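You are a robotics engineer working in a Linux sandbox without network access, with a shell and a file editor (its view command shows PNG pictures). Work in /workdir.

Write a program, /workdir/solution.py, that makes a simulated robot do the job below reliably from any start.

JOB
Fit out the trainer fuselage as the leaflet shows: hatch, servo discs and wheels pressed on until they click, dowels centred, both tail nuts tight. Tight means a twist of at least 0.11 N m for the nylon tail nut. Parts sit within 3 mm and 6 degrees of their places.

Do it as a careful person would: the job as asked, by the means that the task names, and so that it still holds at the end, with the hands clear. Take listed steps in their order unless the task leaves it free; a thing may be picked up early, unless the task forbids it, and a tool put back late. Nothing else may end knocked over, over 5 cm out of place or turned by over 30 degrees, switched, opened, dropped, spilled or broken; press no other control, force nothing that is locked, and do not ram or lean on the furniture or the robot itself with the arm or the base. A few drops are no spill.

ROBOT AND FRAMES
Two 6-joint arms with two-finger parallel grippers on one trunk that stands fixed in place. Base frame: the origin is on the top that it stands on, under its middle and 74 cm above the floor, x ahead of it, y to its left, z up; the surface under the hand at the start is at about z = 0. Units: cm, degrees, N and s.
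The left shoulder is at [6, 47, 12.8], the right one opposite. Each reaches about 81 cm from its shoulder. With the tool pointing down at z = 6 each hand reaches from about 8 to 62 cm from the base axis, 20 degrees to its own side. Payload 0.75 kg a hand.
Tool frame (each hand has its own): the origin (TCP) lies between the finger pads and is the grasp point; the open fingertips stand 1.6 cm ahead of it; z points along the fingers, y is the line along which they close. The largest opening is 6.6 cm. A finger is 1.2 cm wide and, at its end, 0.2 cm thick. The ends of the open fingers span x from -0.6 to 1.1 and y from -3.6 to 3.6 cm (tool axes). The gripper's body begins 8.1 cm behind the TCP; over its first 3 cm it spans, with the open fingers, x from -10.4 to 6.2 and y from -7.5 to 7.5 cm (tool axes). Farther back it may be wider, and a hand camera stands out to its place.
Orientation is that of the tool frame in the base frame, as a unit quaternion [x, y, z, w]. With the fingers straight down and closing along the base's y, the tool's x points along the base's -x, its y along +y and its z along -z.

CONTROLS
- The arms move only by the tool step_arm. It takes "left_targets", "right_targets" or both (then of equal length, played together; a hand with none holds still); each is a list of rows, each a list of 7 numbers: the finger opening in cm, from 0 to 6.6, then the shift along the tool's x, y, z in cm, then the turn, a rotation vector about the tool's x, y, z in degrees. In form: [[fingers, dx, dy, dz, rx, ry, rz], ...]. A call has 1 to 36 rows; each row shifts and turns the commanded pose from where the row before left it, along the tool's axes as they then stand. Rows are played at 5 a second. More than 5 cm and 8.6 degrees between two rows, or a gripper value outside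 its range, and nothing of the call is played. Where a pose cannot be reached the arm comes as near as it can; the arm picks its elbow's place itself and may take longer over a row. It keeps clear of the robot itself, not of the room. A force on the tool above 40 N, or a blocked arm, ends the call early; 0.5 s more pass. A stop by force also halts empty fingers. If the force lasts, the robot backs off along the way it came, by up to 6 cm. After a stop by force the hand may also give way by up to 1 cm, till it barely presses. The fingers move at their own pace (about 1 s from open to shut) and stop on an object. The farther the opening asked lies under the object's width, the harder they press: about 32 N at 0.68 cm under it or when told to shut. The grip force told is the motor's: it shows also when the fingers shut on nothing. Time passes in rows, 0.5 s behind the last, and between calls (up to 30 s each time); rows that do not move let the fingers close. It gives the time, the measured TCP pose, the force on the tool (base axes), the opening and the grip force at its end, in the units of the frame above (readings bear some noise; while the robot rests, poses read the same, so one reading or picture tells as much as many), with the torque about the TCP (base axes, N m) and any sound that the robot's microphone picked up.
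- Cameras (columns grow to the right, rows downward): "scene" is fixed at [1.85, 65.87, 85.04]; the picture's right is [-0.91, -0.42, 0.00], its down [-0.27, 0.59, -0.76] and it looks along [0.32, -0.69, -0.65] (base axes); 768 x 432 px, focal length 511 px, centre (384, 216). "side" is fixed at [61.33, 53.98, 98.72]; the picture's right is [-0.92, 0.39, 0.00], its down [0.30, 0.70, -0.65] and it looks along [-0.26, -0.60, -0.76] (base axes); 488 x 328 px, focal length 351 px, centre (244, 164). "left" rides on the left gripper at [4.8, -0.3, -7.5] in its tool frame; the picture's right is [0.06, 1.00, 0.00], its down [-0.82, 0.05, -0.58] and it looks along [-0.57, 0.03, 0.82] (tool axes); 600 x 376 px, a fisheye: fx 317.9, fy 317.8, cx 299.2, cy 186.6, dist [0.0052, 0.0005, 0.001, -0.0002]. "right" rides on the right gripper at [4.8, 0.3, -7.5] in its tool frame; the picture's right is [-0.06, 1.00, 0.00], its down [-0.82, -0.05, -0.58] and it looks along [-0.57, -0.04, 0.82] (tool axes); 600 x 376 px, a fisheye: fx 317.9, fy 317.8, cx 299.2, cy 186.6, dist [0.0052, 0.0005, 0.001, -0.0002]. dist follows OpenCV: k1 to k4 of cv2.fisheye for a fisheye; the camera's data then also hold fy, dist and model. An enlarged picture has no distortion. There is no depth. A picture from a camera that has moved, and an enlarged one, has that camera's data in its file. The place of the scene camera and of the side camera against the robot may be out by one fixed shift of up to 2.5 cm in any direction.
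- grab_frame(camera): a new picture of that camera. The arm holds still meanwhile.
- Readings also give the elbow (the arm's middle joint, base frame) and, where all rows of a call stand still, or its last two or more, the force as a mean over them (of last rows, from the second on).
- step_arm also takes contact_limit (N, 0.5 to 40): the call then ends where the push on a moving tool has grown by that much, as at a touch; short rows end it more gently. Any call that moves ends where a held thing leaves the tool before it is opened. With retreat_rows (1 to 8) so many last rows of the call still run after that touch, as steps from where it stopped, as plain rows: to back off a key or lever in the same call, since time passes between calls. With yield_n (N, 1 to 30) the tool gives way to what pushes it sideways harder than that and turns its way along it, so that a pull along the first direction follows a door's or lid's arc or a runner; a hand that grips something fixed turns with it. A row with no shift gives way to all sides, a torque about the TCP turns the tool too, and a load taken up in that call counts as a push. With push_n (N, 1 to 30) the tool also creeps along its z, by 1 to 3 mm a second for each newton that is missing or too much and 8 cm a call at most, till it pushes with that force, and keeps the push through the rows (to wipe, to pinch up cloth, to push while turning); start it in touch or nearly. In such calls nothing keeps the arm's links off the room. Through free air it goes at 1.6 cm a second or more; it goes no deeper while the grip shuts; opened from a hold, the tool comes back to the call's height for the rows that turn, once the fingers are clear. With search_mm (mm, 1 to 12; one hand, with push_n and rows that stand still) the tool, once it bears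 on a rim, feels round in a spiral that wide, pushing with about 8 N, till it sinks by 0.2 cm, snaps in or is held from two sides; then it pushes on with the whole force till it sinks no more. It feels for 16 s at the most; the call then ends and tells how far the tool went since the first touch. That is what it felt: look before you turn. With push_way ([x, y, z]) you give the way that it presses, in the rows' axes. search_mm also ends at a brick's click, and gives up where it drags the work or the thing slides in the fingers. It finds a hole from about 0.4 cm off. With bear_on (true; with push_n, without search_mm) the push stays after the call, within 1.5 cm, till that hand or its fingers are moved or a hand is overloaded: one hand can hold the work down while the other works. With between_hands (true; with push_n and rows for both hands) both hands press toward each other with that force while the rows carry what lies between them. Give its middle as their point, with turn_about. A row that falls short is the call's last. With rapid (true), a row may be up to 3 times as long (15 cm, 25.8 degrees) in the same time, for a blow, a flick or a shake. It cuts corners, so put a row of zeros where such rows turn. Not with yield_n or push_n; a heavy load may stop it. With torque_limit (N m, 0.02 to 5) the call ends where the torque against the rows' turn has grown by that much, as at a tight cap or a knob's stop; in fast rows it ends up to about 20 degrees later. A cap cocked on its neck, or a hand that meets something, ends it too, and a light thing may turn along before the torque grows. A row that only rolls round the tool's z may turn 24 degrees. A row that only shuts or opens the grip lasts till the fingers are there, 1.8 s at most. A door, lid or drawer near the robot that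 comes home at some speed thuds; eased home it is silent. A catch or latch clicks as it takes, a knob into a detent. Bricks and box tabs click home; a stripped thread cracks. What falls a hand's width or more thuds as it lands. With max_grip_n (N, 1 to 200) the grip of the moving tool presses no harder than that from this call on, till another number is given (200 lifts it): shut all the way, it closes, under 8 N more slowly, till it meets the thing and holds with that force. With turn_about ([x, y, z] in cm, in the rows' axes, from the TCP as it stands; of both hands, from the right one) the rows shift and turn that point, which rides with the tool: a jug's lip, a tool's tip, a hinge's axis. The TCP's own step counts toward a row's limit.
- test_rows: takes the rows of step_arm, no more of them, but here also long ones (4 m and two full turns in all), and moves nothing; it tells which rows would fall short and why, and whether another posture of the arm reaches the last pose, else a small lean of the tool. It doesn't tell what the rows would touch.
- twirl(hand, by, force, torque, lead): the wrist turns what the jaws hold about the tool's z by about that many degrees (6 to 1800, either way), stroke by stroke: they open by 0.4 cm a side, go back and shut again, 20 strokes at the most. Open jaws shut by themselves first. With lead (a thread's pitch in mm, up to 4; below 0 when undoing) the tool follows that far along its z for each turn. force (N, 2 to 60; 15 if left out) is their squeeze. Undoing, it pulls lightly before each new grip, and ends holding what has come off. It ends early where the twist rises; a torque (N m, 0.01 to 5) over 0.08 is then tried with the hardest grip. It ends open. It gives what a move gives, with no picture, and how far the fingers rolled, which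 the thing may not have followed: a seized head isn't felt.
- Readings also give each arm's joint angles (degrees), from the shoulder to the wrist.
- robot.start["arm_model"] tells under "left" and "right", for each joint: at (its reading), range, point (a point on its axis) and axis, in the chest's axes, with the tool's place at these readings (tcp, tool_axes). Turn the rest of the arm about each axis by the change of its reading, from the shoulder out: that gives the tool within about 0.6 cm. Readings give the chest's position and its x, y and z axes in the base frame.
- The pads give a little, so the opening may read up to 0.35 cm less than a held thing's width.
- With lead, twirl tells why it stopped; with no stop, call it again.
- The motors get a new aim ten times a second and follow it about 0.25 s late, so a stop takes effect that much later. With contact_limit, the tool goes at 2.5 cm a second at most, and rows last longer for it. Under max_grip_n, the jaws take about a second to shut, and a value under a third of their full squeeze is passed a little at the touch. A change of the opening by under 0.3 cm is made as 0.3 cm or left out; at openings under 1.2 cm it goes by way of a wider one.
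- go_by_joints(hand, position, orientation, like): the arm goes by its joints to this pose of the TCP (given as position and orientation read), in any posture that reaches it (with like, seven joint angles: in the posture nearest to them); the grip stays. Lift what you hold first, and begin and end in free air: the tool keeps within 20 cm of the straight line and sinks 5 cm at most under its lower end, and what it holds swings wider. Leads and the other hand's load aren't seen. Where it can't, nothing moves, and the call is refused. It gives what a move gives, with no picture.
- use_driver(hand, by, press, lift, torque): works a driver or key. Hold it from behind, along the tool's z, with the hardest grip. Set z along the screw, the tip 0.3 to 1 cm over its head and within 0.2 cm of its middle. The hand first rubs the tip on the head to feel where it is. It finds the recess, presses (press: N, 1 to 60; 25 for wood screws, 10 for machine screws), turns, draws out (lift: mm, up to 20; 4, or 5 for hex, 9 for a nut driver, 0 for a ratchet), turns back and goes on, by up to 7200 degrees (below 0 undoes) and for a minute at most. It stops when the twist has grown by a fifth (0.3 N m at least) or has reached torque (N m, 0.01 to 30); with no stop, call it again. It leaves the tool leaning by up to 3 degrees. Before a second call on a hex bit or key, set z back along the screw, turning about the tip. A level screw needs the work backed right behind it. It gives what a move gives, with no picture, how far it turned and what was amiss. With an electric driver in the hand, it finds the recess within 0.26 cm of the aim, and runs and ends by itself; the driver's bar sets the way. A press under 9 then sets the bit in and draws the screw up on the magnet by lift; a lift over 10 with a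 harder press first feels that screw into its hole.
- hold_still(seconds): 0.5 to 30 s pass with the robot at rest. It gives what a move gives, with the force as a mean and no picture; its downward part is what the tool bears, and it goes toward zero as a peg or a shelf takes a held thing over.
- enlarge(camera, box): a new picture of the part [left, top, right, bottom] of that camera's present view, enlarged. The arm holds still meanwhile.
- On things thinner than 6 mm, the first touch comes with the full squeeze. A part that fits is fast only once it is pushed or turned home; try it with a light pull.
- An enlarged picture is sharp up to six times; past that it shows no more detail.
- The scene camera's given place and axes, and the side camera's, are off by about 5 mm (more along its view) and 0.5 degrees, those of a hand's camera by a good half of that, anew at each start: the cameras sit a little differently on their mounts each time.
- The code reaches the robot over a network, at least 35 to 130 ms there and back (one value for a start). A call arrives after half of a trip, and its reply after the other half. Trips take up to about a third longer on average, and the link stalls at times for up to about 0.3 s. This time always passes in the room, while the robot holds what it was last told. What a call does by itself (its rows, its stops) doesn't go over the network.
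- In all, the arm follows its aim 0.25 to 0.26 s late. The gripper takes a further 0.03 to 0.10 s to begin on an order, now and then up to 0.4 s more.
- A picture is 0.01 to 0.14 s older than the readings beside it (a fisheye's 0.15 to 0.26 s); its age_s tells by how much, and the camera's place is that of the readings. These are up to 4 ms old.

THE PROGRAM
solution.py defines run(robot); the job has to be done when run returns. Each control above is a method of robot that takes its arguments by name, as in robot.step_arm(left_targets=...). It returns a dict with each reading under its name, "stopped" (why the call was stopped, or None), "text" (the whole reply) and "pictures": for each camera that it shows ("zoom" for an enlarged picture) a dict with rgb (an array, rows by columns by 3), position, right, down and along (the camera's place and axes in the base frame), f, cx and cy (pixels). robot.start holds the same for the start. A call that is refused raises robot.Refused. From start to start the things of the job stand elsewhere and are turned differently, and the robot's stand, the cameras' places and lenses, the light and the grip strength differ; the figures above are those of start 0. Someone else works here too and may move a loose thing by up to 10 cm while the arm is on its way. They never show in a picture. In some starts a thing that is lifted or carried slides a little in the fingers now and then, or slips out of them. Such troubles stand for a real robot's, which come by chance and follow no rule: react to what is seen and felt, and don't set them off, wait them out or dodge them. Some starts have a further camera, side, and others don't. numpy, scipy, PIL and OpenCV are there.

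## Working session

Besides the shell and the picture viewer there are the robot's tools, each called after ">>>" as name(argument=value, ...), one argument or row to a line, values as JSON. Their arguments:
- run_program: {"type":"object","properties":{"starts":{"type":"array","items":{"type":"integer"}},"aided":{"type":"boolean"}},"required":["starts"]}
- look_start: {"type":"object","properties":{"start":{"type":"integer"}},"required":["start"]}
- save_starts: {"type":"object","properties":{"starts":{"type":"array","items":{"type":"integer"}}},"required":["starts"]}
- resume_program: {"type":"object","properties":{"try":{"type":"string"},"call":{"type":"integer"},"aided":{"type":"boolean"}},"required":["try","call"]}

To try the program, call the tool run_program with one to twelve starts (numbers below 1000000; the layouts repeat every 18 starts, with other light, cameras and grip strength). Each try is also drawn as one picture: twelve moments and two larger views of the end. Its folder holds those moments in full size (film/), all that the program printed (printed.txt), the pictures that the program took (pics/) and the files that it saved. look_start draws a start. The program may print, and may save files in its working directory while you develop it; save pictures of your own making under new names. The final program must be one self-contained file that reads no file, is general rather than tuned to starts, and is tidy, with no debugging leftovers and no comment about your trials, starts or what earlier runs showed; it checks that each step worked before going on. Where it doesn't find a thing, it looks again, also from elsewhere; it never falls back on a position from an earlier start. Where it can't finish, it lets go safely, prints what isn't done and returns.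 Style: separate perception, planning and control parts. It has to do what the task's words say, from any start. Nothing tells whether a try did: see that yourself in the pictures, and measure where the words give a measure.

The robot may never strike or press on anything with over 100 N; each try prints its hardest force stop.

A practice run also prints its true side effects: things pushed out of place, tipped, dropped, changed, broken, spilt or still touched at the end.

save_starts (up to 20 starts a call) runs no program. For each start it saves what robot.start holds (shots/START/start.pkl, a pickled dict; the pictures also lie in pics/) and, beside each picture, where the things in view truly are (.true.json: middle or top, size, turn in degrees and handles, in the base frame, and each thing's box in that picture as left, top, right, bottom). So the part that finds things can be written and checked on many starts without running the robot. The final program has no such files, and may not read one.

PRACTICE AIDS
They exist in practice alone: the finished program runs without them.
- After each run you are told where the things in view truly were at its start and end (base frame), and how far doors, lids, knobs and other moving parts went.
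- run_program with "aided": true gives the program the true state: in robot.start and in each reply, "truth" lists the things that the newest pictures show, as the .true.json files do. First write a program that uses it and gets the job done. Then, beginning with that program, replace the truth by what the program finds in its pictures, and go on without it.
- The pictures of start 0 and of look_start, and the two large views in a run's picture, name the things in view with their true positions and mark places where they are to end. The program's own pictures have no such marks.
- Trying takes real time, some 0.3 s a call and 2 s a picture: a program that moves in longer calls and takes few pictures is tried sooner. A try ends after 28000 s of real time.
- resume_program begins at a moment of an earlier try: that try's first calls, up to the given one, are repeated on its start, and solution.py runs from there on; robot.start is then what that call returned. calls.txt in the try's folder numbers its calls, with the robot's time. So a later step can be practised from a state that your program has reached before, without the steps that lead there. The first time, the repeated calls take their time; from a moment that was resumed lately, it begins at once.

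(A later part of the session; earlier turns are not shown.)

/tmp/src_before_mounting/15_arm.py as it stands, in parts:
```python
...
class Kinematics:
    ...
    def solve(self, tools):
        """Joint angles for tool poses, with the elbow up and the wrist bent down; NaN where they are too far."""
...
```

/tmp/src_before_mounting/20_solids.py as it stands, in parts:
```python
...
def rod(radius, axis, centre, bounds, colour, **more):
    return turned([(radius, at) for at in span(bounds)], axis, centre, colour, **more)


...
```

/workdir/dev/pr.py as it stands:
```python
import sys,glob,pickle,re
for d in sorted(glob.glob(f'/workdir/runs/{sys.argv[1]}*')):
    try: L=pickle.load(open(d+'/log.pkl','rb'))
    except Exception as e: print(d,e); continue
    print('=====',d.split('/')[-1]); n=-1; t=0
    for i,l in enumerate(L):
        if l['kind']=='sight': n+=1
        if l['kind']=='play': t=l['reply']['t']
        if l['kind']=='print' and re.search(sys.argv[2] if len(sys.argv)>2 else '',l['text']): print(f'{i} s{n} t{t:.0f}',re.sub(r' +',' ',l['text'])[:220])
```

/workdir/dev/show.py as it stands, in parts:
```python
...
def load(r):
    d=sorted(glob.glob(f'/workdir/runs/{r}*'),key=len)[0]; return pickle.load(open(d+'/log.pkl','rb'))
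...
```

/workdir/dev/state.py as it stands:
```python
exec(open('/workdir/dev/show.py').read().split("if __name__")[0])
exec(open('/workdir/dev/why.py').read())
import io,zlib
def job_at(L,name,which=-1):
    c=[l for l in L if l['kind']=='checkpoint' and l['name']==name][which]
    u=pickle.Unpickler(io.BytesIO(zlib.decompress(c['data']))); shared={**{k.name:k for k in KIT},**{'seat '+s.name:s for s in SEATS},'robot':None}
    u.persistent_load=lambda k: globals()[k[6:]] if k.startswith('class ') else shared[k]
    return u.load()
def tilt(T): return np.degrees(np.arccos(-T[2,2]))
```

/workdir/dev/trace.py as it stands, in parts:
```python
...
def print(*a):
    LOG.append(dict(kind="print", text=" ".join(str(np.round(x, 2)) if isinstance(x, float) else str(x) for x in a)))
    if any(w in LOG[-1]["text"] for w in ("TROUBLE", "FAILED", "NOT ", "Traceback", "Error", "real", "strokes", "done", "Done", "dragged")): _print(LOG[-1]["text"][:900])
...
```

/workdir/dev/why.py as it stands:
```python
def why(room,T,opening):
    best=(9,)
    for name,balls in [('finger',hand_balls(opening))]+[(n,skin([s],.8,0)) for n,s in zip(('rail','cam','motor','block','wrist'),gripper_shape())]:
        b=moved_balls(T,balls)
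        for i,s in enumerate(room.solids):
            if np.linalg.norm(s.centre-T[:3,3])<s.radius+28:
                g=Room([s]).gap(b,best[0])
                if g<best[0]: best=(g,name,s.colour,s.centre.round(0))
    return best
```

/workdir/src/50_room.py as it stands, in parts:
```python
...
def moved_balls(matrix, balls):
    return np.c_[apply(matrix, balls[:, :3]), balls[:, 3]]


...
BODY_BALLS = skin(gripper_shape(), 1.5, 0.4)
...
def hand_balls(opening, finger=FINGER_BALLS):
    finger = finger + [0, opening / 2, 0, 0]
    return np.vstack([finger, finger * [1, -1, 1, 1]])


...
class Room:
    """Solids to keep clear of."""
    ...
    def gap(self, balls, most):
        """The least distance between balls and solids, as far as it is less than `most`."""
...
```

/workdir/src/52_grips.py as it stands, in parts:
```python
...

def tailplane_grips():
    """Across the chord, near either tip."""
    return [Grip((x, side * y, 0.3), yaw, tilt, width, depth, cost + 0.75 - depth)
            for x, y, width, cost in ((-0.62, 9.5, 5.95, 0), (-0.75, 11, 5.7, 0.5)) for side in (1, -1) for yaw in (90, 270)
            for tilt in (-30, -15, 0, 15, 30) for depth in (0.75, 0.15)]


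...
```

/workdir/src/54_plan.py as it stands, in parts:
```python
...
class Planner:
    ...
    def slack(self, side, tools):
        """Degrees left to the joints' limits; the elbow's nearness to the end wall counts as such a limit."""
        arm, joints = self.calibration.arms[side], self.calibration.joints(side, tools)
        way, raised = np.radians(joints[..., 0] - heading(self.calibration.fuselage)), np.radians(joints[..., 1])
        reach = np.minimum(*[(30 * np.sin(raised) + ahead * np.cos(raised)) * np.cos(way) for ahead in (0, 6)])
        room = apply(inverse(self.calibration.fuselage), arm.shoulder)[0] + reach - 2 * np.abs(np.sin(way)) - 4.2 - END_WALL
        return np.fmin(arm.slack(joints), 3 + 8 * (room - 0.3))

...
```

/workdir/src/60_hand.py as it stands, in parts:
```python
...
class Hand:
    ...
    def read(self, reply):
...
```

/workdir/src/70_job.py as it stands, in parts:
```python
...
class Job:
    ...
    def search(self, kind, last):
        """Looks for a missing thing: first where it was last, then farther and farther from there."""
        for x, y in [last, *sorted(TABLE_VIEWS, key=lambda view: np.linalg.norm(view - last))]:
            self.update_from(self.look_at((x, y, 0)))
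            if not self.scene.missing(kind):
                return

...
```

```bash
cd /workdir; python dev/pr.py 026_start17 'nut|stroke|swing' | cut -c1-200 | head -80; python dev/pr.py 026_start15 'wheel' | cut -c1-200 | head -60
```

```text
===== 026_start17
49 s11 t100 tail nut grip miss [ 0.23 -0.14 0.02] width -0.12 tilt 4.44 right 32.7
205 s33 t239 tail nut grip miss [-0.01 -0.01 0.08] width -0.22 tilt 9.16 right 32.6
222 s36 t251 left tail nut try 0 miss [-0.04 -0.09 -0.17]
228 s37 t258 left tail nut short 0.38 
234 s38 t261 left tail nut seen 0.9 short 0.29 aside 0.16 angle 0.94
242 s39 t268 left tail nut swing 25 0 [ 0.61 -0.35 -0.71] [-0.61 -0.35 -0.71]
245 s39 t275 left tail nut FAILED out of reach
256 s40 t292 tail nut grip miss [-0.01 -0.01 -0.06] width -0.17 tilt 14.76 right 32.7
273 s43 t300 right tail nut try 0 miss [ 0.02 0.01 -0.1 ]
280 s44 t307 right tail nut short 0.19 
286 s45 t310 right tail nut seen 0.91 short 0.1 aside 0.06 angle 2.29
294 s46 t313 right tail nut swing 18 5 [-0.26 0.22 -0.94] [ 0.2 0.28 -0.94]
297 s46 t324 stroke 0 [-0.08 0.04 -0.06] 13 of 14 1.67 -0.12 
300 s46 t332 stroke 1 [-0.02 0.08 -0.03] 13 of 14 1.68 -0.08 
303 s46 t341 stroke 2 [-0.02 0.04 0.08] 13 of 14 1.67 -0.07 
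306 s46 t348 stroke 3 [ 0.05 0.04 -0.08] 13 of 14 1.63 -0.04 
309 s46 t357 stroke 4 [-0.05 0.09 0.01] 13 of 14 1.58 -0.07 
312 s46 t366 stroke 5 [ 0.04 -0.02 -0.04] 13 of 14 1.58 -0.09 
315 s46 t375 stroke 6 [ 0.03 0.01 -0. ] 13 of 14 1.58 -0.11 
318 s46 t383 stroke 7 [-0.05 -0.04 0.03] 13 of 14 1.58 -0.07 
321 s46 t392 stroke 8 [ 0.04 -0.06 0.05] 13 of 14 1.58 -0.05 
324 s46 t400 stroke 9 [ 0.05 0.08 -0.03] 13 of 14 1.58 -0.07 
327 s46 t408 stroke 10 [-0.03 -0.03 0.01] 13 of 14 1.58 -0.06 
330 s46 t417 stroke 11 [0.03 0.09 0.12] 13 of 14 1.58 -0.09 
333 s46 t425 stroke 12 [-0.02 -0.05 -0.08] 13 of 14 1.6 -0.08 
336 s46 t433 stroke 13 [-0.01 0.01 0. ] 13 of 14 1.61 -0.05 
339 s46 t442 stroke 14 [-0.1 -0.01 0.04] 13 of 14 1.63 -0.08 
342 s46 t451 stroke 15 [0.01 0.01 0.02] 13 of 14 1.66 -0.09 
345 s46 t459 stroke 16 [-0.02 -0.08 -0.05] 13 of 14 1.67 -0.12 
348 s46 t468 stroke 17 [0.01 0. 0.06] 13 of 14 1.68 -0.13 
351 s46 t477 stroke 18 [0.03 0.04 0.1 ] 13 of 14 1.67 -0.09 
354 s46 t485 stroke 19 [ 0.06 0.02 -0.06] 13 of 14 1.63 -0.06 
357 s46 t494 stroke 20 [ 0.06 -0.07 -0.01] 13 of 14 1.58 -0.04 
360 s46 t503 stroke 21 [-0.15 0.08 0.05] 13 of 14 1.58 -0.13 
363 s46 t511 stroke 22 [-0.02 -0.1 -0.15] 13 of 14 1.58 -0.08 
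366 s46 t520 stroke 23 [ 0.15 -0.01 0.08] 13 of 14 1.58 -0.1 
369 s46 t529 stroke 24 [-0.01 0.01 -0.11] 13 of 14 1.61 -0.15 
372 s46 t535 stroke 25 [ 0.07 -0.04 0.06] 2 of 14 1.64 0.11 stopped in row 4 (right hand): the torque grew by the amount asked; the commanded pose is now the measured one 
375 s46 t540 stroke 26 [ 0.2 0.08 -1.03] 13 of 14 0.0 -0.05 
378 s46 t549 stroke 27 [ 0.08 0.01 -0.84] 13 of 14 0.0 -0.08 
381 s46 t554 stroke 28 [ 0.15 0.01 -0.47] 0 of 14 1.58 0.32 stopped in row 4 (right hand): the torque grew by the amount asked; the commanded pose is now the measured one 
384 s46 t557 stroke 29 [ 0.02 -0.13 -0.36] 1 of 14 1.58 0.35 stopped in row 4 (right hand): the torque grew by the amount asked; the commanded pose is now the measured one 
387 s46 t560 stroke 30 [ 0.05 -0.03 -0.21] 1 of 14 1.58 0.29 stopped in row 4 (right hand): the torque grew by the amount asked; the commanded pose is now the measured one 
393 s47 t563 right tail nut strokes 30 seen 0.89 [ 0.02 -0.03 -0.31]
===== 026_start15
51 s11 t104 wheel grip miss [-0.08 0.11 -0.1 ] width -0.36 tilt 2.21 left 32.0
85 s16 t116 right wheel try 0 miss [ 0.08 -0.08 0.03]
113 s19 t131 right wheel TROUBLE out of reach at [15.93 21.22 2.77] from [15.93 21.22 2.77]
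119 s20 t150 right wheel NOT SEATED
130 s21 t166 wheel grip miss [ 0.05 0.01 -0.06] width -0.32 tilt 18.43 left 32.0
147 s24 t178 right wheel TROUBLE out of reach at [23.74 24.59 2.79] from [23.74 24.59 2.79]
169 s27 t205 right wheel NOT SEATED
180 s28 t221 wheel grip miss [ 0.15 -0.06 -0.1 ] width -0.32 tilt 18.48 left 31.8
197 s31 t233 right wheel TROUBLE out of reach at [23.75 24.66 2.74] from [23.75 24.66 2.74]
274 s41 t297 right wheel NOT SEATED
351 s50 t360 right wheel FAILED it was not found
435 s59 t431 left wheel FAILED it was not found
```

```bash
cd /workdir; cat src/15_arm.py; sed -n 1,200p src/42_detect.py
```

```text
# ======================================================================================================
# KINEMATICS
# ======================================================================================================
class Kinematics:
    """Waist, shoulder, elbow and a roll-pitch-roll wrist, with the lengths and limits of the robot's arm model."""

    def __init__(self, start, side):
        model, joints = start["arm_model"][side], [0, 1, 3, 4, 5, 6]
        points = np.array(model["point"])
        upper = points[3] - points[1]
        self.shoulder = points[1] + [0, 0, start["chest position"][2]]
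        self.lengths = np.linalg.norm([upper, points[5] - points[3], model["tcp"] - points[5]], axis=1)
        self.bend = np.degrees(np.arctan2(np.cross(UP, upper) @ model["axis"][1], upper[2])) - model["at"][1]
        self.limits = np.array(model["range"])[joints]

    def frames(self, joints):
        """The frames of the six joints, then the tool's."""
        upper = self.lengths[0] * np.array([np.sin(np.radians(self.bend)), 0, np.cos(np.radians(self.bend))])
        links = [self.shoulder, 0 * UP, upper, self.lengths[1] * UP, 0 * UP, 0 * UP]
        frames = [np.eye(4)]
        for link, axis, angle in zip(links, "zyyzyz", joints):
            frames.append(frames[-1] @ pose(link) @ spin(axis, angle))
        return frames[1:] + [frames[-1] @ shift(z=self.lengths[2])]

    def tool(self, joints):
        return self.frames(joints)[-1]

    def twists(self, joints):
        """The motion of the tool, as a twist in the base frame, for one degree of each joint (columns)."""
        axes = [(frame[:3, 3], frame[:3, "xyz".index(axis)]) for frame, axis in zip(self.frames(joints), "zyyzyz")]
        return np.radians([np.r_[np.cross(point, axis), axis] for point, axis in axes]).T

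    def solve(self, tools):
        """Joint angles for tool poses, with the elbow up and the wrist bent down; NaN where they are too far."""
        upper, fore, hand = self.lengths
        x, y, z = np.moveaxis(tools[..., :3, 3] - hand * tools[..., :3, 2] - self.shoulder, -1, 0)
        waist, distance = np.arctan2(y, x), np.sqrt(x * x + y * y + z * z)
        with np.errstate(invalid="ignore"):
            fold = np.arccos((distance ** 2 - upper ** 2 - fore ** 2) / (2 * upper * fore))
        raised = np.arctan2(np.hypot(x, y), z) - np.arctan2(fore * np.sin(fold), upper + fore * np.cos(fold))
        c, s, cp, sp = np.cos(waist), np.sin(waist), np.cos(raised + fold), np.sin(raised + fold)
        forearm = np.moveaxis(np.array([[c * cp, s * cp, -sp], [-s, c, 0 * c], [c * sp, s * sp, cp]]), (0, 1), (-2, -1))
        w = forearm @ tools[..., :3, :3]
        wrist = np.arctan2(w[..., 1, 2], w[..., 0, 2]), np.arccos(w[..., 2, 2].clip(-1, 1)), np.arctan2(w[..., 2, 1], -w[..., 2, 0])
        return np.degrees(np.stack([waist, raised, fold, *wrist], axis=-1)) + [0, -self.bend, self.bend, 0, 0, 0]

    @staticmethod
    def sweep(first, second):
        """Roughly how many centimetres the hand travels between two sets of joint angles."""
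        return np.linalg.norm((second - first) * [0.85, 0.85, 0.7, 0.35, 0.35, 0.2])

    def slack(self, joints):
        """Degrees left to the nearest joint limit, stretched elbow or straight wrist; below zero out of reach."""
        low = np.maximum(self.limits[:, 0], [-110, -180, self.bend + 12, -110, 14, -180])
        high = np.minimum(self.limits[:, 1], [110, 180, 165, 110, 180, 180])
        return np.nan_to_num(np.minimum(joints - low, high - joints).min(-1), nan=-90)


# ======================================================================================================
# PERCEPTION: noticing things by their colours
# ======================================================================================================
WORK_AREA = np.array([[END_WALL, BACK_WALL], [TAPE_LINE + 2, 46]])


def within(points, area):
    return np.all((points[..., :2] > area[0]) & (points[..., :2] < area[1]), axis=-1)


class Colouring:
    """How much each pixel looks like each colour of the kit, once the light is judged from the mat."""

    def __init__(self, picture, camera, hiding=()):
        """`camera` is the camera's pose over the table; what the solids `hiding` (in its frame) cover is left out."""
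        self.picture, self.camera, self.palette, self.maps = picture, camera, tone(LOG_COLOURS), {}
        self.clear = np.ones(picture.rgb.shape[:2], np.uint8)
        for solid in hiding:
            if solid.points[:, 2].max() > 1:
                corners = picture.project(np.maximum(solid.points, [-np.inf, -np.inf, 1]))
                cv2.fillConvexPoly(self.clear, cv2.convexHull(corners.astype(np.int32)), 0)
        tones = tone(np.log(cv2.GaussianBlur(picture.rgb.astype(np.float32), (0, 0), 1.0) + 20))
        coarse = tones[::6, ::6]
        spots = self.spot(np.stack(np.meshgrid(*[np.arange(0, n, 6) for n in picture.size]), axis=-1), 0)
        table = within(spots, WORK_AREA) & (self.clear[::6, ::6] > 0)
        mat = self.commonest(coarse[table] if table.sum() > 200 else coarse.reshape(-1, 3), self.palette[0])
        bare = np.exp(-0.5 * np.sum(((coarse - mat) / [0.3, 0.03, 0.04]) ** 2, axis=2))
        light = cv2.GaussianBlur(bare[..., None] * (coarse - mat), (0, 0), 9) / (cv2.GaussianBlur(bare, (0, 0), 9)[..., None] + 0.02)
        change = tones - cv2.resize((mat + light).astype(np.float32), tuple(picture.size))
        self.tones = change + self.palette[0].astype(np.float32)
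        bright, green, blue = np.moveaxis(cv2.GaussianBlur(change, (0, 0), 1.0), -1, 0)
        misfit = (bright / np.where(bright > 0, 0.3, 0.9)) ** 2 + (green / 0.05) ** 2 + (blue / np.where(blue > 0, 0.08, 0.25)) ** 2
        self.ground = 1 / (1 + misfit ** 3)

    def spot(self, pixels, height):
        """Where the rays through these pixels come down to that height."""
        rays = self.picture.rays(pixels) @ self.camera[:3, :3].T
        return self.camera[:3, 3] + rays * (height - self.camera[2, 3]) / np.minimum(rays[..., 2:], -1e-3)

    @staticmethod
    def commonest(tones, usual):
        trials, voters = tones[::1 + len(tones) // 200], tones[::1 + len(tones) // 1500]
        votes = np.exp(-0.5 * np.sum(((trials[:, None] - voters) / [0.15, 0.025, 0.03]) ** 2, axis=2)).sum(1)
        best = trials[np.argmax(votes * np.exp(-0.5 * np.sum(((trials - usual) / [0.6, 0.1, 0.25]) ** 2, axis=1)))]
        weights = np.exp(-0.5 * np.sum(((tones - best) / [0.2, 0.03, 0.04]) ** 2, axis=1))
        return weights @ tones / weights.sum()

    def likeness(self, colour):
        """From 0 to 1 for each pixel; the more a colour stands out from the mat, the more it may vary."""
        if colour not in self.maps:
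            contrast = np.abs(self.palette[colour] - self.palette[0])
            spread = np.array([0.2, 0.05, 0.06]) + [0.25, 0.22, 0.22] * np.r_[contrast[0], [np.hypot(*contrast[1:])] * 2]
            misfit = ((self.tones - self.palette[colour]) / (spread * (2.2 if CHANGEABLE[colour] else 1))).astype(np.float32)
            self.maps[colour] = (1 - self.ground) / (1 + (np.einsum("ijk,ijk->ij", misfit, misfit) / 5) ** 3)
        return self.maps[colour]


class Template:
    """The colours due at points of a thing, as seen from a place, and the points round it that lie off it."""

    def __init__(self, kind, eye, count=200):
        view = pose(eye, Rotation.align_vectors([kind.centre - eye], [UP])[0].as_matrix())
        corners = apply(inverse(view), kind.points)
        flat, distance = corners[:, :2] / corners[:, 2:], np.linalg.norm(kind.centre - eye)
        rim = 0.6 / distance
        low, high = flat.min(0) - 1.2 * rim, flat.max(0) + 1.2 * rim
        step = min(np.sqrt(np.prod(high - low)) / 24, 0.5 / distance)
        grid = np.stack(np.meshgrid(np.arange(low[0], high[0], step), np.arange(low[1], high[1], step)), axis=-1)
        rays = np.c_[grid.reshape(-1, 2), np.ones(grid[..., 0].size)]
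        depth, paint, _ = cast(placed(kind.solids, inverse(view)), rays)
        hit = np.isfinite(depth)
        gap, nearest = ndimage.distance_transform_edt(~hit.reshape(grid.shape[:2]), return_indices=True)
        nearest = np.ravel_multi_index(nearest, gap.shape).ravel()
        groups = np.where(hit, paint + 1, 0)
        keep = np.nonzero((gap.ravel() * step <= rim * 1.01) & ~(hit & DULL[paint]))[0]
        chance = np.bincount(groups[keep])[groups[keep]] ** -0.5
        keep = RANDOM.choice(keep, count, p=chance / chance.sum())
        self.points = apply(view, rays[keep] * depth[nearest[keep], None])
        self.colours, self.inside = paint[nearest[keep]], hit[keep]

    def scores(self, colouring, poses, least_seen=0.85):
        """From 0 to 1, for the thing at each of these poses over the table."""
        picture, views = colouring.picture, inverse(colouring.camera) @ poses
        pixels = picture.project(self.points @ views[:, :3, :3].transpose(0, 2, 1) + views[:, None, :3, 3])
        columns, rows = np.moveaxis(np.rint(pixels).clip(0, picture.size - 1).astype(int), -1, 0)
        seen = picture.contains(pixels) & (colouring.clear[rows, columns] > 0)
        likeness = np.empty(seen.shape)
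        for colour in np.unique(self.colours):
            some = self.colours == colour
            likeness[:, some] = colouring.likeness(colour)[rows[:, some], columns[:, some]]
        inside, outside = seen & self.inside, seen & ~self.inside
        filled = np.sum(likeness * inside, axis=1) / (inside.sum(1) + 1)
        spilt = np.sum((0.6 * likeness + 0.4 - 0.4 * colouring.ground[rows, columns]) * outside, axis=1) / (outside.sum(1) + 1)
        return filled * (1 - spilt) * np.minimum(1, seen.mean(1) / least_seen)


def on_table(places):
    """Poses from rows of x, y and heading."""
    poses = np.tile(np.eye(4), (len(places), 1, 1))
    poses[:, :3, :3] = Rotation.from_rotvec(np.radians(places[:, 2:]) * UP).as_matrix()
    poses[:, :2, 3] = places[:, :2]
    return poses


def climb(score, place, spread):
    """A random search for the best x, y and heading near a place, in steps along the thing's own axes."""
    for shrink in (1, 1, 0.7, 0.5, 0.35, 0.2):
        steps = RANDOM.normal(size=(50, 3)) * (RANDOM.random((50, 3)) < 0.6) * spread * shrink
        places = np.vstack([place, place + apply(spin("z", place[2]), steps)])
        values = score(places)
        place = places[values.argmax()]
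    return values.max(), place


def blobs(colouring, colour, area):
    """Pixels where about that many square pixels of a colour lie together."""
    likeness = colouring.likeness(colour) * colouring.clear
    _, _, stats, centres = cv2.connectedComponentsWithStats((likeness > 0.5).astype(np.uint8))
    misfit = np.abs(np.log(stats[1:, cv2.CC_STAT_AREA] / area))
    found = [centres[1 + i] for i in np.argsort(misfit)[:10] if misfit[i] < 1.5]
    small, width = cv2.resize(likeness, None, fx=0.25, fy=0.25, interpolation=cv2.INTER_AREA), np.sqrt(area) / 12
    peaks = cv2.GaussianBlur(small, (0, 0), width) - cv2.GaussianBlur(small, (0, 0), 2.5 * width)
    rows, columns = np.nonzero((peaks == ndimage.maximum_filter(peaks, 2 * int(2 * width) + 1)) & (peaks > 0.15))
    for index in np.argsort(-peaks[rows, columns])[:5]:
        pixel = np.array([columns[index], rows[index]]) * 4 + 1.5
        if all(np.linalg.norm(pixel - other) > 0.5 * np.sqrt(area) for other in found):
            found.append(pixel)
    return found


def notice(kind, rest, colouring):
    """Scores and poses of what looks like this kind, lying on the table in that way."""
    camera, eye, found = colouring.camera, colouring.camera[:3, 3], []
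    height = apply(rest, kind.centre)[2]
    area = kind.marked_area * (colouring.picture.f * camera[2, 2] / (eye[2] - height)) ** 2
    for pixel in blobs(colouring, kind.mark, area):
        spot = colouring.spot(pixel, height)
        if not within(spot, WORK_AREA):
            continue
        trials = []
        for turn in np.arange(0, kind.period or 1, 20 if kind.radius < 5 else 12) - kind.period / 2:
            start = shift(*spot[:2]) @ spin("z", turn) @ rest
            template = Template(kind, apply(inverse(start), eye))
            score = lambda places, template=template: template.scores(colouring, on_table(places) @ rest)
            marks = apply(start, template.points[template.inside & (template.colours == kind.mark)])
            if len(marks):
                marks = np.vstack([marks.mean(0), marks[:24]])
                moves = colouring.spot(pixel, marks[:, 2:]) - marks
                places = np.c_[spot[:2] + moves[:, :2], np.full(len(marks), turn)]
                values = score(places)
                trials.append((values.max(), score, places[values.argmax()]))
        spread = np.r_[0.2 + 0.07 * np.ptp(apply(rest, kind.points), axis=0)[:2], 6]
        best = [climb(score, place, spread) for value, score, place in sorted(trials, key=lambda t: -t[0])[:4] if value > 0.15]
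        found += [(value, shift(x, y) @ spin("z", wrap(turn, kind.period or 1)) @ rest) for value, (x, y, turn) in best if value > 0.35]
    return sorted(found, key=lambda f: -f[0])


def notice_fuselage(colouring, reach, hiding=()):
    """The pose of what looks most like the fuselage, or like a good part of it, within an x, y and heading."""
    ticks = [np.arange(-size, size + 0.1, step) for size, step in zip(reach, (1.5, 1.5, 4))]
    places, view = np.array(list(itertools.product(*ticks))), inverse(colouring.camera)
    template = Template(FUSELAGE, FUSELAGE.centre + 100 * unit(colouring.camera[:3, 3] - FUSELAGE.centre), 600)
    score = lambda some: template.scores(colouring, on_table(some), 0.25)
    values = np.concatenate([score(some) for some in np.array_split(places, 1 + len(places) // 300)])
    found = []
    for _ in range(5):
        start = places[values.argmax()]
        values[np.linalg.norm(places[:, :2] - start[:2], axis=1) < 3.1] = 0
        value, place = climb(score, start, np.array([0.8, 0.8, 1.5]))
        where = on_table(place[None])[0]
        leeway = doubt(0.4, 2) + doubt([1, 1, 0.5], [0, 0, 2], view @ where @ pose(FUSELAGE.centre))
        found.append((value * fit([colouring.picture], FUSELAGE.solids, view @ where, leeway, hiding).quality, where))
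    return max(found, key=lambda f: f[0])[1]
```

```bash
cd /workdir; cat > /tmp/g1.py <<'E'
exec(open('/workdir/dev/state.py').read())
L=load('026_start17')
for i in range(236,250):
    l=L[i]
    if l['kind']=='play': print(i,l['by'][-40:],l['n'],l['joints'].round(0),l['aim'].round(0),l['reply']['text'][:700] if i>=243 else '')
    elif l['kind']=='call': print(i,l['name'],l['reply']['text'][:100])
    else: print(i,l['kind'],l.get('text',''))
L=load('026_start1')
import collections
R=[l for l in L if l['kind']=='reach']
print(len(R)); print(collections.Counter(l['text'][:50] for l in R).most_common(8))
job=job_at(L,'tailplane',0)
arm=job.calibration.arms['right']; print(arm.limits, arm.bend, arm.lengths)
for l in sorted(R,key=lambda l:arm.slack(arm.solve(l['T'])))[:140:2]:
    q=arm.solve(l['T']); print(np.round(l['par']),q.round(),round(float(arm.slack(q))),l['text'][:110].replace('\n',' '))
E
python /tmp/g1.py 2>&1 | cut -c1-900 | head -120
```

```text
236 sight 
237 fit 
238 homed 
239 homed 
240 homed 
241 homed 
242 print left tail nut swing 25 0 [ 0.61 -0.35 -0.71] [-0.61 -0.35 -0.71]
243 de/run/experiment/do_step/tighten/follow 2 [-17.  -8. 125.  49.  62.  77.] [-17.  -8. 125.  49.  62.  78.] t: 272.2
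left_position: [27.28, 47.12, 29.49]
left_orientation: [-0.004, 0.999, 0.001, 0.036]
left_force: [-0.1, -0.5, -0.3]
left_mean force: [-0.03, -0.3, -0.04]
left_moment: [-0.01, 0.01, 0.03]
left_gripper_width: 1.28
left_finger_force: 0.2
left_joint angles: [-0.2, -28.7, 0.0, 104.3, -0.1, 100.4, 0.1]
left_elbow: [-3.2, 46.98, 42.0]
right_position: [39.79, -43.58, 15.01]
right_orientation: [0.798, 0.479, 0.319, -0.178]
right_force: [0.4, -2.0, 4.6]
right_mean force: [0.85, -1.98, 4.18]
right_moment: [-0.02, 0.04, 0.11]
right_gripper_width: 2.78
right_finger_force: 0.1
right_joint angles: [-17.2, -8.2, 0.0, 125.4, 48.7, 62.1, 77.2]
right_elbow: [7.49, -47.48, 43.29]
right joints allow a t
244 de/run/experiment/do_step/tighten/follow 19 [  7. -25. 141.   1.  19. 176.] [ 34.  -2. 117. -50.  73. -69.] t: 275.0
left_position: [27.28, 47.12, 29.49]
left_orientation: [-0.004, 0.999, 0.001, 0.036]
left_force: [-0.7, -0.1, -0.1]
left_moment: [-0.02, 0.01, 0.04]
left_gripper_width: 1.28
left_finger_force: 0.1
left_joint angles: [-0.2, -28.7, 0.0, 104.3, -0.1, 100.4, 0.1]
left_elbow: [-3.2, 46.98, 42.0]
right_position: [39.66, -42.53, 15.8]
right_orientation: [0.917, 0.084, 0.388, -0.018]
right_force: [6.4, 0.4, 1.4]
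right_moment: [-0.01, 0.05, 0.04]
right_gripper_width: 1.61
right_finger_force: 33.0
right_joint angles: [7.2, -25.5, 0.0, 140.6, 1.8, 19.1, 175.2]
right_elbow: [-1.51, -47.88, 42.5]
right hand out of reach, approached as far as the arm can: row 9 (row 9: joint 6 at its end (1 is at
245 print left tail nut FAILED out of reach
246 checkpoint 
247 art/carry_out/take/move/go/travel/follow 26 [ 39.  -7. 137. -13.  62. -31.] [ 39.  -7. 136. -12.  63. -32.] t: 286.6
left_position: [27.27, 47.13, 29.5]
left_orientation: [-0.004, 0.999, 0.001, 0.036]
left_force: [-0.8, -0.5, 0.4]
left_moment: [-0.01, 0.01, 0.06]
left_gripper_width: 1.28
left_finger_force: 0.0
left_joint angles: [-0.2, -28.7, 0.0, 104.3, -0.1, 100.4, 0.1]
left_elbow: [-3.2, 46.98, 42.0]
right_position: [25.23, -36.51, 5.08]
right_orientation: [-0.616, 0.776, -0.101, -0.094]
right_force: [-1.2, 0.6, 1.9]
right_moment: [0.07, -0.05, -0.01]
right_gripper_width: 3.38
right_finger_force: 0.2
right_joint angles: [39.1, -7.3, 0.0, 136.6, -13.0, 62.4, -30.7]
right_elbow: [7.6, -45.69, 43.3]
right joints allow a turn about the tool's z of: [200.0, -140.0]
chest position: [-0.0, 0.01, 12.8]
248 sight 
249 fit 
140
[('every row is in reach', 112), ('right hand would fall short: row 1 (row 1: the arm', 28)]
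[[-175.  175.]
 [-104.   70.]
 [   2.  178.]
 [-175.  175.]
 [-105.  126.]
 [-175.  175.]] 11.23314486574298 [30.58 30.   19.97]
[ 12.   4. -15.  17.] [ -8. -49. 169.  10.  48. -35.] -4 right hand would fall short: row 1 (row 1: the arm would meet the robot's body; short by 4.1 cm and 4.0 degree
[ 12. -45. -15.  31.] [-64. -46. 167.  15.  49. -58.] -2 right hand would fall short: row 1 (row 1: the arm would meet the robot's body; short by 5.6 cm and 3.0 degree
[ 13. -30. -15. -28.] [-13. -45. 167. -14.  48.  54.] -2 right hand would fall short: row 1 (row 1: the arm would meet the robot's body; short by 5.4 cm and 11.0 degre
[ 14.  27. -15.   2.] [ 26. -43. 167.   2.  42.  -5.] -2 right hand would fall short: row 1 (row 1: the arm would meet the robot's body; short by 2.6 cm and 3.0 degree
[ 14.  -3. -15.   9.] [ -8. -43. 167.   5.  42. -17.] -2 right hand would fall short: row 1 (row 1: the arm would meet the robot's body; short by 1.7 cm and 1.0 degree
[ 13. -29. -15.  37.] [-49. -42. 166.  17.  49. -68.] -1 right hand would fall short: row 1 (row 1: the arm would meet the robot's body; short by 4.7 cm and 2.0 degree
[ 16. -42. -15. -33.] [-29. -33. 162. -16.  41.  58.] 3 right hand would fall short: row 1 (row 1: the arm would meet the robot's body; short by 3.7 cm and 10.0 degre
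[ 17.  22. -15.  33.] [  9. -31. 161.  17.  40. -58.] 4 right hand would fall short: row 1 (row 1: the arm would meet the robot's body; short by 2.1 cm and 5.0 degree
[ 18.  -7. -15. -28.] [  4. -29. 160. -15.  38.  50.] 5 every row is in reach
[ 17. -20. -15. -37.] [ -7. -28. 160. -18.  40.  63.] 5 right hand would fall short: row 1 (row 1: the arm would meet the robot's body; short by 1.3 cm and 3.0 degree
[ 18. -25. -15.  39.] [-38. -27. 159.  19.  40. -66.] 6 right hand would fall short: row 1 (row 1: the arm would meet the robot's body; short by 0.5 cm and 0.0 degree
[ 20. -20. -15.   7.] [-23. -26. 158.   5.  33. -13.] 7 every row is in reach
[ 19.  14. -15.  32.] [  3. -25. 158.  17.  37. -55.] 7 every row is in reach
[ 14.  -4.   0. -33.] [ -4. -28. 158.  -0.  50.  33.] 7 right hand would fall short: row 1 (row 1: the arm would meet the robot's body; short by 2.6 cm and 4.0 degree
[ 15. -46.   0.  28.] [-46. -27. 157.   0.  50. -28.] 8 right hand would fall short: row 1 (row 1: the arm would meet the robot's body; short by 2.3 cm and 2.0 degree
[15. 15.  0.  7.] [ 15. -27. 157.   0.  50.  -7.] 8 every row is in reach
[ 15. -44.   0.  30.] [-44. -26. 156.   0.  49. -30.] 9 right hand would fall short: row 1 (row 1: the arm would meet the robot's body; short by 1.9 cm and 1.0 degree
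[ 20. -25. -15.  26.] [-33. -23. 156.  15.  35. -45.] 9 every row is in reach
[ 21. -52. -15. -14.] [-48. -22. 156.  -9.  33.  25.] 9 every row is in reach
[ 21.  14. -15. -21.] [ 21. -22. 155. -13.  34.  38.] 10 every row is in reach
[ 16. -16.   0.  22.] [-16. -23. 154.   0.  48. -22.] 11 every row is in reach
[ 21. -45. -15.  28.] [-54. -20. 154.  16.  35. -48.] 11 every row is in reach
[ 22.  25. -15.  21.] [ 19. -19. 153.  12.  33. -36.] 12 every row is in reach
[ 17. -22.   0.  10.] [-22. -21. 153.   0.  48. -10.] 12 every row is in reach
[13.  6. 15. 34.] [ 15. -18. 153.  -7.  60. -20.] 12 right hand would fall short: row 1 (row 1: the arm would meet the robot's body; short by 2.3 cm and 4.0 degree
[ 22.   4. -15.  38.] [ -6. -18. 152.  19.  37. -63.] 13 every row is in reach
[ 18. -34.   0.  25.] [-34. -20. 152.   0.  48. -25.] 13 every row is in reach
[13. 28. 15.  6.] [ 30. -18. 152.  -1.  61.  -3.] 13 every row is in reach
[13.  0. 15.  9.] [  3. -17. 151.  -2.  60.  -5.] 14 every row is in reach
[ 18.  -1.   0. -35.] [ -1. -19. 151.  -0.  48.  35.] 14 every row is in reach
[ 18.  26.   0. -10.] [ 26. -18. 151.  -0.  48.  10.] 14 every row is in reach
[ 18. -36.   0. -39.] [-36. -18. 151.  -0.  47.  39.] 14 every row is in reach
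[ 14.   1.  15. -11.] [ -2. -16. 151.   2.  60.   7.] 14 every row is in reach
[19. 15.  0. 21.] [ 15. -17. 150.   0.  47. -21.] 15 every row is in reach
[ 15. -16.  15.  35.] [ -8. -14. 149.  -8.  59. -21.] 16 every row is in reach
[ 20. -50.   0.  -7.] [-50. -16. 149.  -0.  47.   7.] 16 every row is in reach
[ 12.  17.  30. -37.] [  0.  -8. 148.  11.  68.  14.] 17 right hand would fall short: row 1 (row 1: the arm would meet the robot's body; short by 2.0 cm and 3.0 degree
[ 20.  23.   0. -19.] [ 23. -15. 148.  -0.  47.  19.] 17 every row is in reach
[ 20. -24.   0. -18.] [-24. -14. 147.  -0.  47.  18.] 18 every row is in reach
[20. 11.  0. 30.] [ 11. -14. 147.   0.  47. -30.] 18 every row is in reach
[21. -9.  0. -1.] [ -9. -14. 147.  -0.  47.   1.] 18 every row is in reach
[ 16. -39.  15.  11.] [-36. -12. 147.  -3.  60.  -7.] 18 every row is in reach
[ 21. -52.   0.  17.] [-52. -13. 146.   0.  47. -17.] 19 every row is in reach
[ 17. -14.  15. -33.] [-22. -11. 146.   7.  59.  20.] 19 every row is in reach
```

```bash
cd /workdir; cat > /tmp/g2.py <<'E'
exec(open('/workdir/dev/state.py').read())
import re
L=load('026_start1')
R=[l for l in L if l['kind']=='reach']
job=job_at(L,'tailplane',0)
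arm=job.calibration.arms['right']
room=Room([rod(radius, "z", arm.shoulder[:2], (0, top), "black", sides=12) for radius, top in ((11, 2.5), (7.5, 15))])
rows=[]
for l in R:
    q=arm.solve(l['T']); m=re.search(r'short by ([\d.]+)',l['text'])
    B=moved_balls(l['T'],BODY_BALLS); F=moved_balls(l['T'],hand_balls(6.6))
    rb=np.linalg.norm(B[:,:2]-arm.shoulder[:2],axis=1); i=rb.argmin()
    rows.append((room.gap(B,9),room.gap(F,9),rb[i],B[i,2],float(m.group(1)) if m else 0,*l['par'],arm.slack(q)))
rows=np.array(sorted(rows)); np.set_printoptions(precision=1,suppress=True,linewidth=200,threshold=100000)
print(rows[:62])
print(rows[62:,4].max())
E
python /tmp/g2.py; python dev/pr.py 026_start15 '' | sed -n 1,60p | cut -c1-150
```

```text
[[ -3.7  -0.2   1.5  25.    4.1  12.1   4.2 -15.   17.3  -3.6]
 [ -3.4   0.6   2.6  25.    3.5  12.7 -17.1 -15.   -5.7  -3.2]
 [ -2.7  -0.1   2.   25.    8.   12.7 -58.4 -15.  -24.7  -2.4]
 [ -2.5  -0.6   2.2  25.    5.4  12.6 -29.7 -15.  -28.   -2.3]
 [ -2.4  -1.    2.3  25.    5.6  12.2 -45.3 -15.   30.7  -2.5]
 [ -2.3   1.6   3.8  25.    1.7  14.   -2.7 -15.    8.5  -1.6]
 [ -2.2   0.3   2.5  25.    3.6  13.3   5.4 -15.  -24.8  -1.7]
 [ -2.2  -1.3   3.7  25.    4.7  12.7 -29.  -15.   37.3  -1.3]
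 [ -2.    1.7   3.9  25.    2.6  14.   27.5 -15.    2.5  -1.7]
 [ -2.   -0.5   2.7  25.    3.8  12.9 -24.4 -15.   29.9  -1.8]
 [ -1.9   0.3   2.8  25.    3.8  13.4   0.3 -15.  -26.6  -1.3]
 [ -1.7   0.7   3.1  25.    4.8  13.9 -53.9 -15.   21.9  -1. ]
 [  0.1   1.6   8.   12.1   0.9  14.3   2.6   0.   15.7   7.3]
 [  0.1   2.1   8.   12.1   0.   14.3 -27.4   0.   -6.6   7.2]
 [  0.4   0.    8.   12.1   1.2  12.1   9.5  15.    7.2  11.5]
 [  0.7   2.1   8.3  12.1   0.   14.6  14.8   0.    6.9   7.9]
 [  0.7   1.5   5.8  25.    3.7  16.  -42.1 -15.  -32.7   2.9]
 [  0.8   0.8   8.6  12.1   2.3  14.6 -45.9   0.   27.5   7.8]
 [  0.8   1.8   6.5  25.    2.1  16.7  22.1 -15.   33.2   4. ]
 [  0.9  -0.2   8.5  12.1   0.7  12.7 -15.   15.   19.5  12.3]
 [  0.9   0.7   8.6  12.1   2.6  14.3  -3.9   0.  -33.3   7.3]
 [  1.1   1.1   8.9  12.1   0.   12.9  28.4  15.    5.7  13. ]
 [  1.3  -0.2   9.2  12.1   2.3  13.1   5.6  15.   34.2  12.3]
 [  1.3   0.9   9.2  12.1   0.   13.4 -31.9  15.   17.3  13.6]
 [  1.3   2.    7.5  25.    1.3  17.4 -20.2 -15.  -36.8   5.4]
 [  1.3   3.3   9.2  12.1   0.   15.3  24.9   0.    1.    8.9]
 [  1.3   2.8   6.9  25.    0.   17.5  -6.5 -15.  -28.4   4.8]
 [  1.4   1.2   9.2  12.1   0.   13.2   0.4  15.    9.2  13.6]
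 [  1.5   1.2   9.3  12.1   1.9  15.2 -43.6   0.   30.4   8.7]
 [  1.5   3.7   9.4  12.1   0.   15.6  -8.1   0.    2.2   9.5]
 [  1.6   3.2   7.   25.    0.   17.8 -17.1 -15.  -19.5   4.6]
 [  1.6   3.7   7.1  25.    0.4  17.9 -10.1 -15.   24.8   5. ]
 [  1.7   2.6   8.1  25.    0.5  17.7 -24.5 -15.   39.4   6.3]
 [  1.7   3.8   7.7  25.    1.   17.8 -56.4 -15.    5.5   4. ]
 [  1.8   1.7   9.4  12.1   0.   13.4   4.9  15.    2.   13.8]
 [  1.8   1.6   9.6  12.1   0.   13.8   0.7  15.  -11.   14.4]
 [  2.1  -1.   10.1  12.8   3.2  12.  -30.9  30.   39.3  16.4]
 [  2.2   1.7  10.2  12.1   0.   16.  -41.8   0.  -32.4  10.1]
 [  2.4   3.   10.1  12.1   0.   16.3 -16.    0.   22.1  10.6]
 [  2.4  -1.1  10.1  12.8   2.   12.   17.2  30.  -37.3  16.6]
 [  2.5   3.2   8.4  25.    0.   18.8  14.1 -15.   31.7   7.2]
 [  2.7   3.5   8.3  25.    0.   19.   13.9 -15.   27.5   7.1]
 [  2.9   1.4  10.6  12.1   0.   14.7   3.2  15.  -29.9  15.4]
 [  3.    4.5  10.7  12.1   0.   17.  -21.7   0.    9.6  11.8]
 [  3.1   3.6  10.8  12.1   0.   17.  -12.4   0.   22.9  11.8]
 [  3.2   4.8   9.2  25.    0.   19.2 -58.6 -15.    1.    6.1]
 [  3.2   4.7   9.2  25.    0.   19.3 -44.2 -15.    3.3   6.3]
 [  3.3   3.   11.2  12.1   0.   17.3 -39.6   0.  -26.4  12.3]
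 [  3.4   1.3  11.1  12.1   0.   15.1 -16.3  15.   34.7  15.8]
 [  3.4   5.6   9.3  25.    0.   19.5 -20.5 -15.    7.1   6.7]
 [  3.4   5.2   9.4  25.    0.   20.2 -24.8 -15.   25.9   9. ]
 [  3.4   3.7  11.4  12.1   0.   17.6 -36.7   0.  -20.7  12.9]
 [  3.5  -0.5  11.3  12.8   4.6  13.3 -53.4  30.  -34.4  19.3]
 [  3.6   5.3   9.2  25.    0.   20.  -16.7 -15.   25.1   8.5]
 [  3.8   3.8  11.5  12.1   0.   17.7  28.5   0.   22.3  13.1]
 [  3.8   4.9   9.8  25.    0.   20.1  22.1 -15.    8.5   7.8]
 [  3.8   3.8  11.5  12.1   0.   17.6 -34.    0.   25.4  12.9]
 [  3.9   3.8  11.8  12.1   0.   15.9  -3.8  15.    7.4  18.4]
 [  4.    4.9  10.1  25.    0.   20.9 -39.7 -15.  -16.9   9.4]
 [  4.    3.4  11.8  12.1   0.   15.9 -39.1  15.   11.5  18.5]
 [  4.    3.9  12.   12.1   0.   16.   21.9  15.    4.9  18.6]
 [  4.1   5.6  11.9  12.1   0.   18.3  26.3   0.  -10.4  14. ]]
0.0
===== 026_start15
51 s11 t104 wheel grip miss [-0.08 0.11 -0.1 ] width -0.36 tilt 2.21 left 32.0
85 s16 t116 right wheel try 0 miss [ 0.08 -0.08 0.03]
89 s16 t131 wiggled [0.11 0.07 0.01]
113 s19 t131 right wheel TROUBLE out of reach at [15.93 21.22 2.77] from [15.93 21.22 2.77]
119 s20 t150 right wheel NOT SEATED
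130 s21 t166 wheel grip miss [ 0.05 0.01 -0.06] width -0.32 tilt 18.43 left 32.0
147 s24 t178 right wheel TROUBLE out of reach at [23.74 24.59 2.79] from [23.74 24.59 2.79]
161 s26 t191 spot try 0 miss [-0.21 -0.05 0.2 ]
162 s26 t191 spot short 0.2 
169 s27 t205 right wheel NOT SEATED
180 s28 t221 wheel grip miss [ 0.15 -0.06 -0.1 ] width -0.32 tilt 18.48 left 31.8
197 s31 t233 right wheel TROUBLE out of reach at [23.75 24.66 2.74] from [23.75 24.66 2.74]
274 s41 t297 right wheel NOT SEATED
351 s50 t360 right wheel FAILED it was not found
435 s59 t431 left wheel FAILED it was not found
446 s60 t444 dowel grip miss [ 0.04 -0.1 0.01] width -0.15 tilt 19.76 right 31.9
480 s65 t448 front dowel try 0 miss [ 0.04 -0.03 -0.12]
484 s65 t464 wiggled [ 0.29 -0.05 -0.2 ]
494 s66 t464 front dowel try 1 miss [-0.04 -0.08 -0.06]
502 s67 t473 wiggled [-0.2 -1.21 0.17]
516 s69 t484 thread 0 [ 0.07 -0.19 -0.01]
517 s69 t484  scan -0.07 [ 0.14 -0.23 -0.15] [-0.3, 3.3, 6.6]
518 s69 t484  scan -0.14 [ 0.11 -0.23 -0.17] [-3.6, 0.1, 5.1]
519 s69 t484  scan -0.21 [ 0.1 -0.23 -0.17] [-1.6, 0.5, 5.9]
520 s69 t484  scan -0.28 [ 0.09 -0.23 -0.18] [-1.7, 0.2, 7.2]
521 s69 t484  scan -0.35 [ 0.1 -0.25 -0.25] [-2.5, 0.6, 5.6]
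522 s69 t484  scan -0.42 [ 0.1 -0.26 -0.26] [-0.3, 0.6, 7.8]
523 s69 t484  scan -0.35 [ 0.11 -0.27 -0.25] [-7.4, -9.2, -0.8]
524 s69 t484  scan -0.28 [ 0.13 -0.28 -0.25] [-4.2, -2.8, 4.3]
525 s69 t484  scan -0.21 [ 0.14 -0.28 -0.24] [-1.9, -1.6, 3.2]
526 s69 t484  scan -0.14 [ 0.14 -0.29 -0.24] [-5.2, -4.2, 2.4]
527 s69 t484  scan -0.07 [ 0.14 -0.29 -0.25] [-5.4, -6.2, 0.2]
528 s69 t484  scan -0.0 [ 0.13 -0.3 -0.27] [-5.0, -5.2, 0.5]
529 s69 t484  scan 0.07 [ 0.13 -0.3 -0.26] [-2.9, -1.9, -0.5]
530 s69 t484  scan 0.14 [ 0.12 -0.3 -0.26] [-2.9, -3.7, -1.1]
531 s69 t484  scan 0.21 [ 0.11 -0.31 -0.25] [-3.0, -3.3, -2.4]
532 s69 t484  scan 0.28 [ 0.1 -0.31 -0.16] [-5.6, -6.5, -3.3]
533 s69 t484  scan 0.35 [ 0.09 -0.31 -0.14] [-4.3, -5.7, -3.6]
534 s69 t484  scan 0.42 [ 0.08 -0.31 -0.13] [-5.1, -6.1, -3.6]
535 s69 t484  scan 0.35 [ 0.07 -0.32 -0.12] [-1.9, -1.6, 0.5]
536 s69 t484  scan 0.28 [ 0.06 -0.33 -0.13] [-2.1, -1.4, 0.2]
537 s69 t484  scan 0.21 [ 0.07 -0.34 -0.13] [-1.6, 0.1, 0.9]
538 s69 t484  scan 0.14 [ 0.08 -0.46 -0.15] [0.0, 2.1, 2.0]
539 s69 t484  scan 0.07 [ 0.08 -0.49 -0.19] [1.4, 3.2, 3.5]
546 s69 t507 front dowel short 0.06 
552 s70 t512 front dowel seen 0.57 short 0.23 aside 0.03 angle 0.28
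553 s70 t512 front dowel NOT SEATED
563 s71 t519 dowel grip miss [-0.04 -0.05 -0.05] width -0.15 tilt 20.29 right 31.7
565 s71 t520 front dowel short -0.03 
571 s72 t524 front dowel seen 0.59 short -0.04 aside 0.05 angle 0.47
582 s73 t532 dowel grip miss [-0.11 0.02 -0.4 ] width -0.15 tilt 19.59 right 31.8
601 s76 t541 rear dowel try 0 miss [-0. -0.06 -0.07]
616 s78 t557 thread 0 [ 0.07 0.14 -0.09]
617 s78 t557  scan -0.07 [ 0.06 0.1 -0.03] [-2.7, -0.1, 5.2]
618 s78 t557  scan -0.14 [ 0.07 0.09 -0.02] [-5.7, -2.5, 9.0]
619 s78 t557  scan -0.21 [ 0.07 0.08 -0.03] [-7.8, -3.1, 11.0]
620 s78 t557  scan -0.28 [ 0.07 0.08 -0.03] [-8.0, -3.9, 14.0]
621 s78 t557  scan -0.35 [ 0.05 0.07 -0.02] [-7.8, -4.1, 13.6]
622 s78 t557  scan -0.42 [0.05 0.04 0. ] [-8.6, -4.7, 13.6]
```

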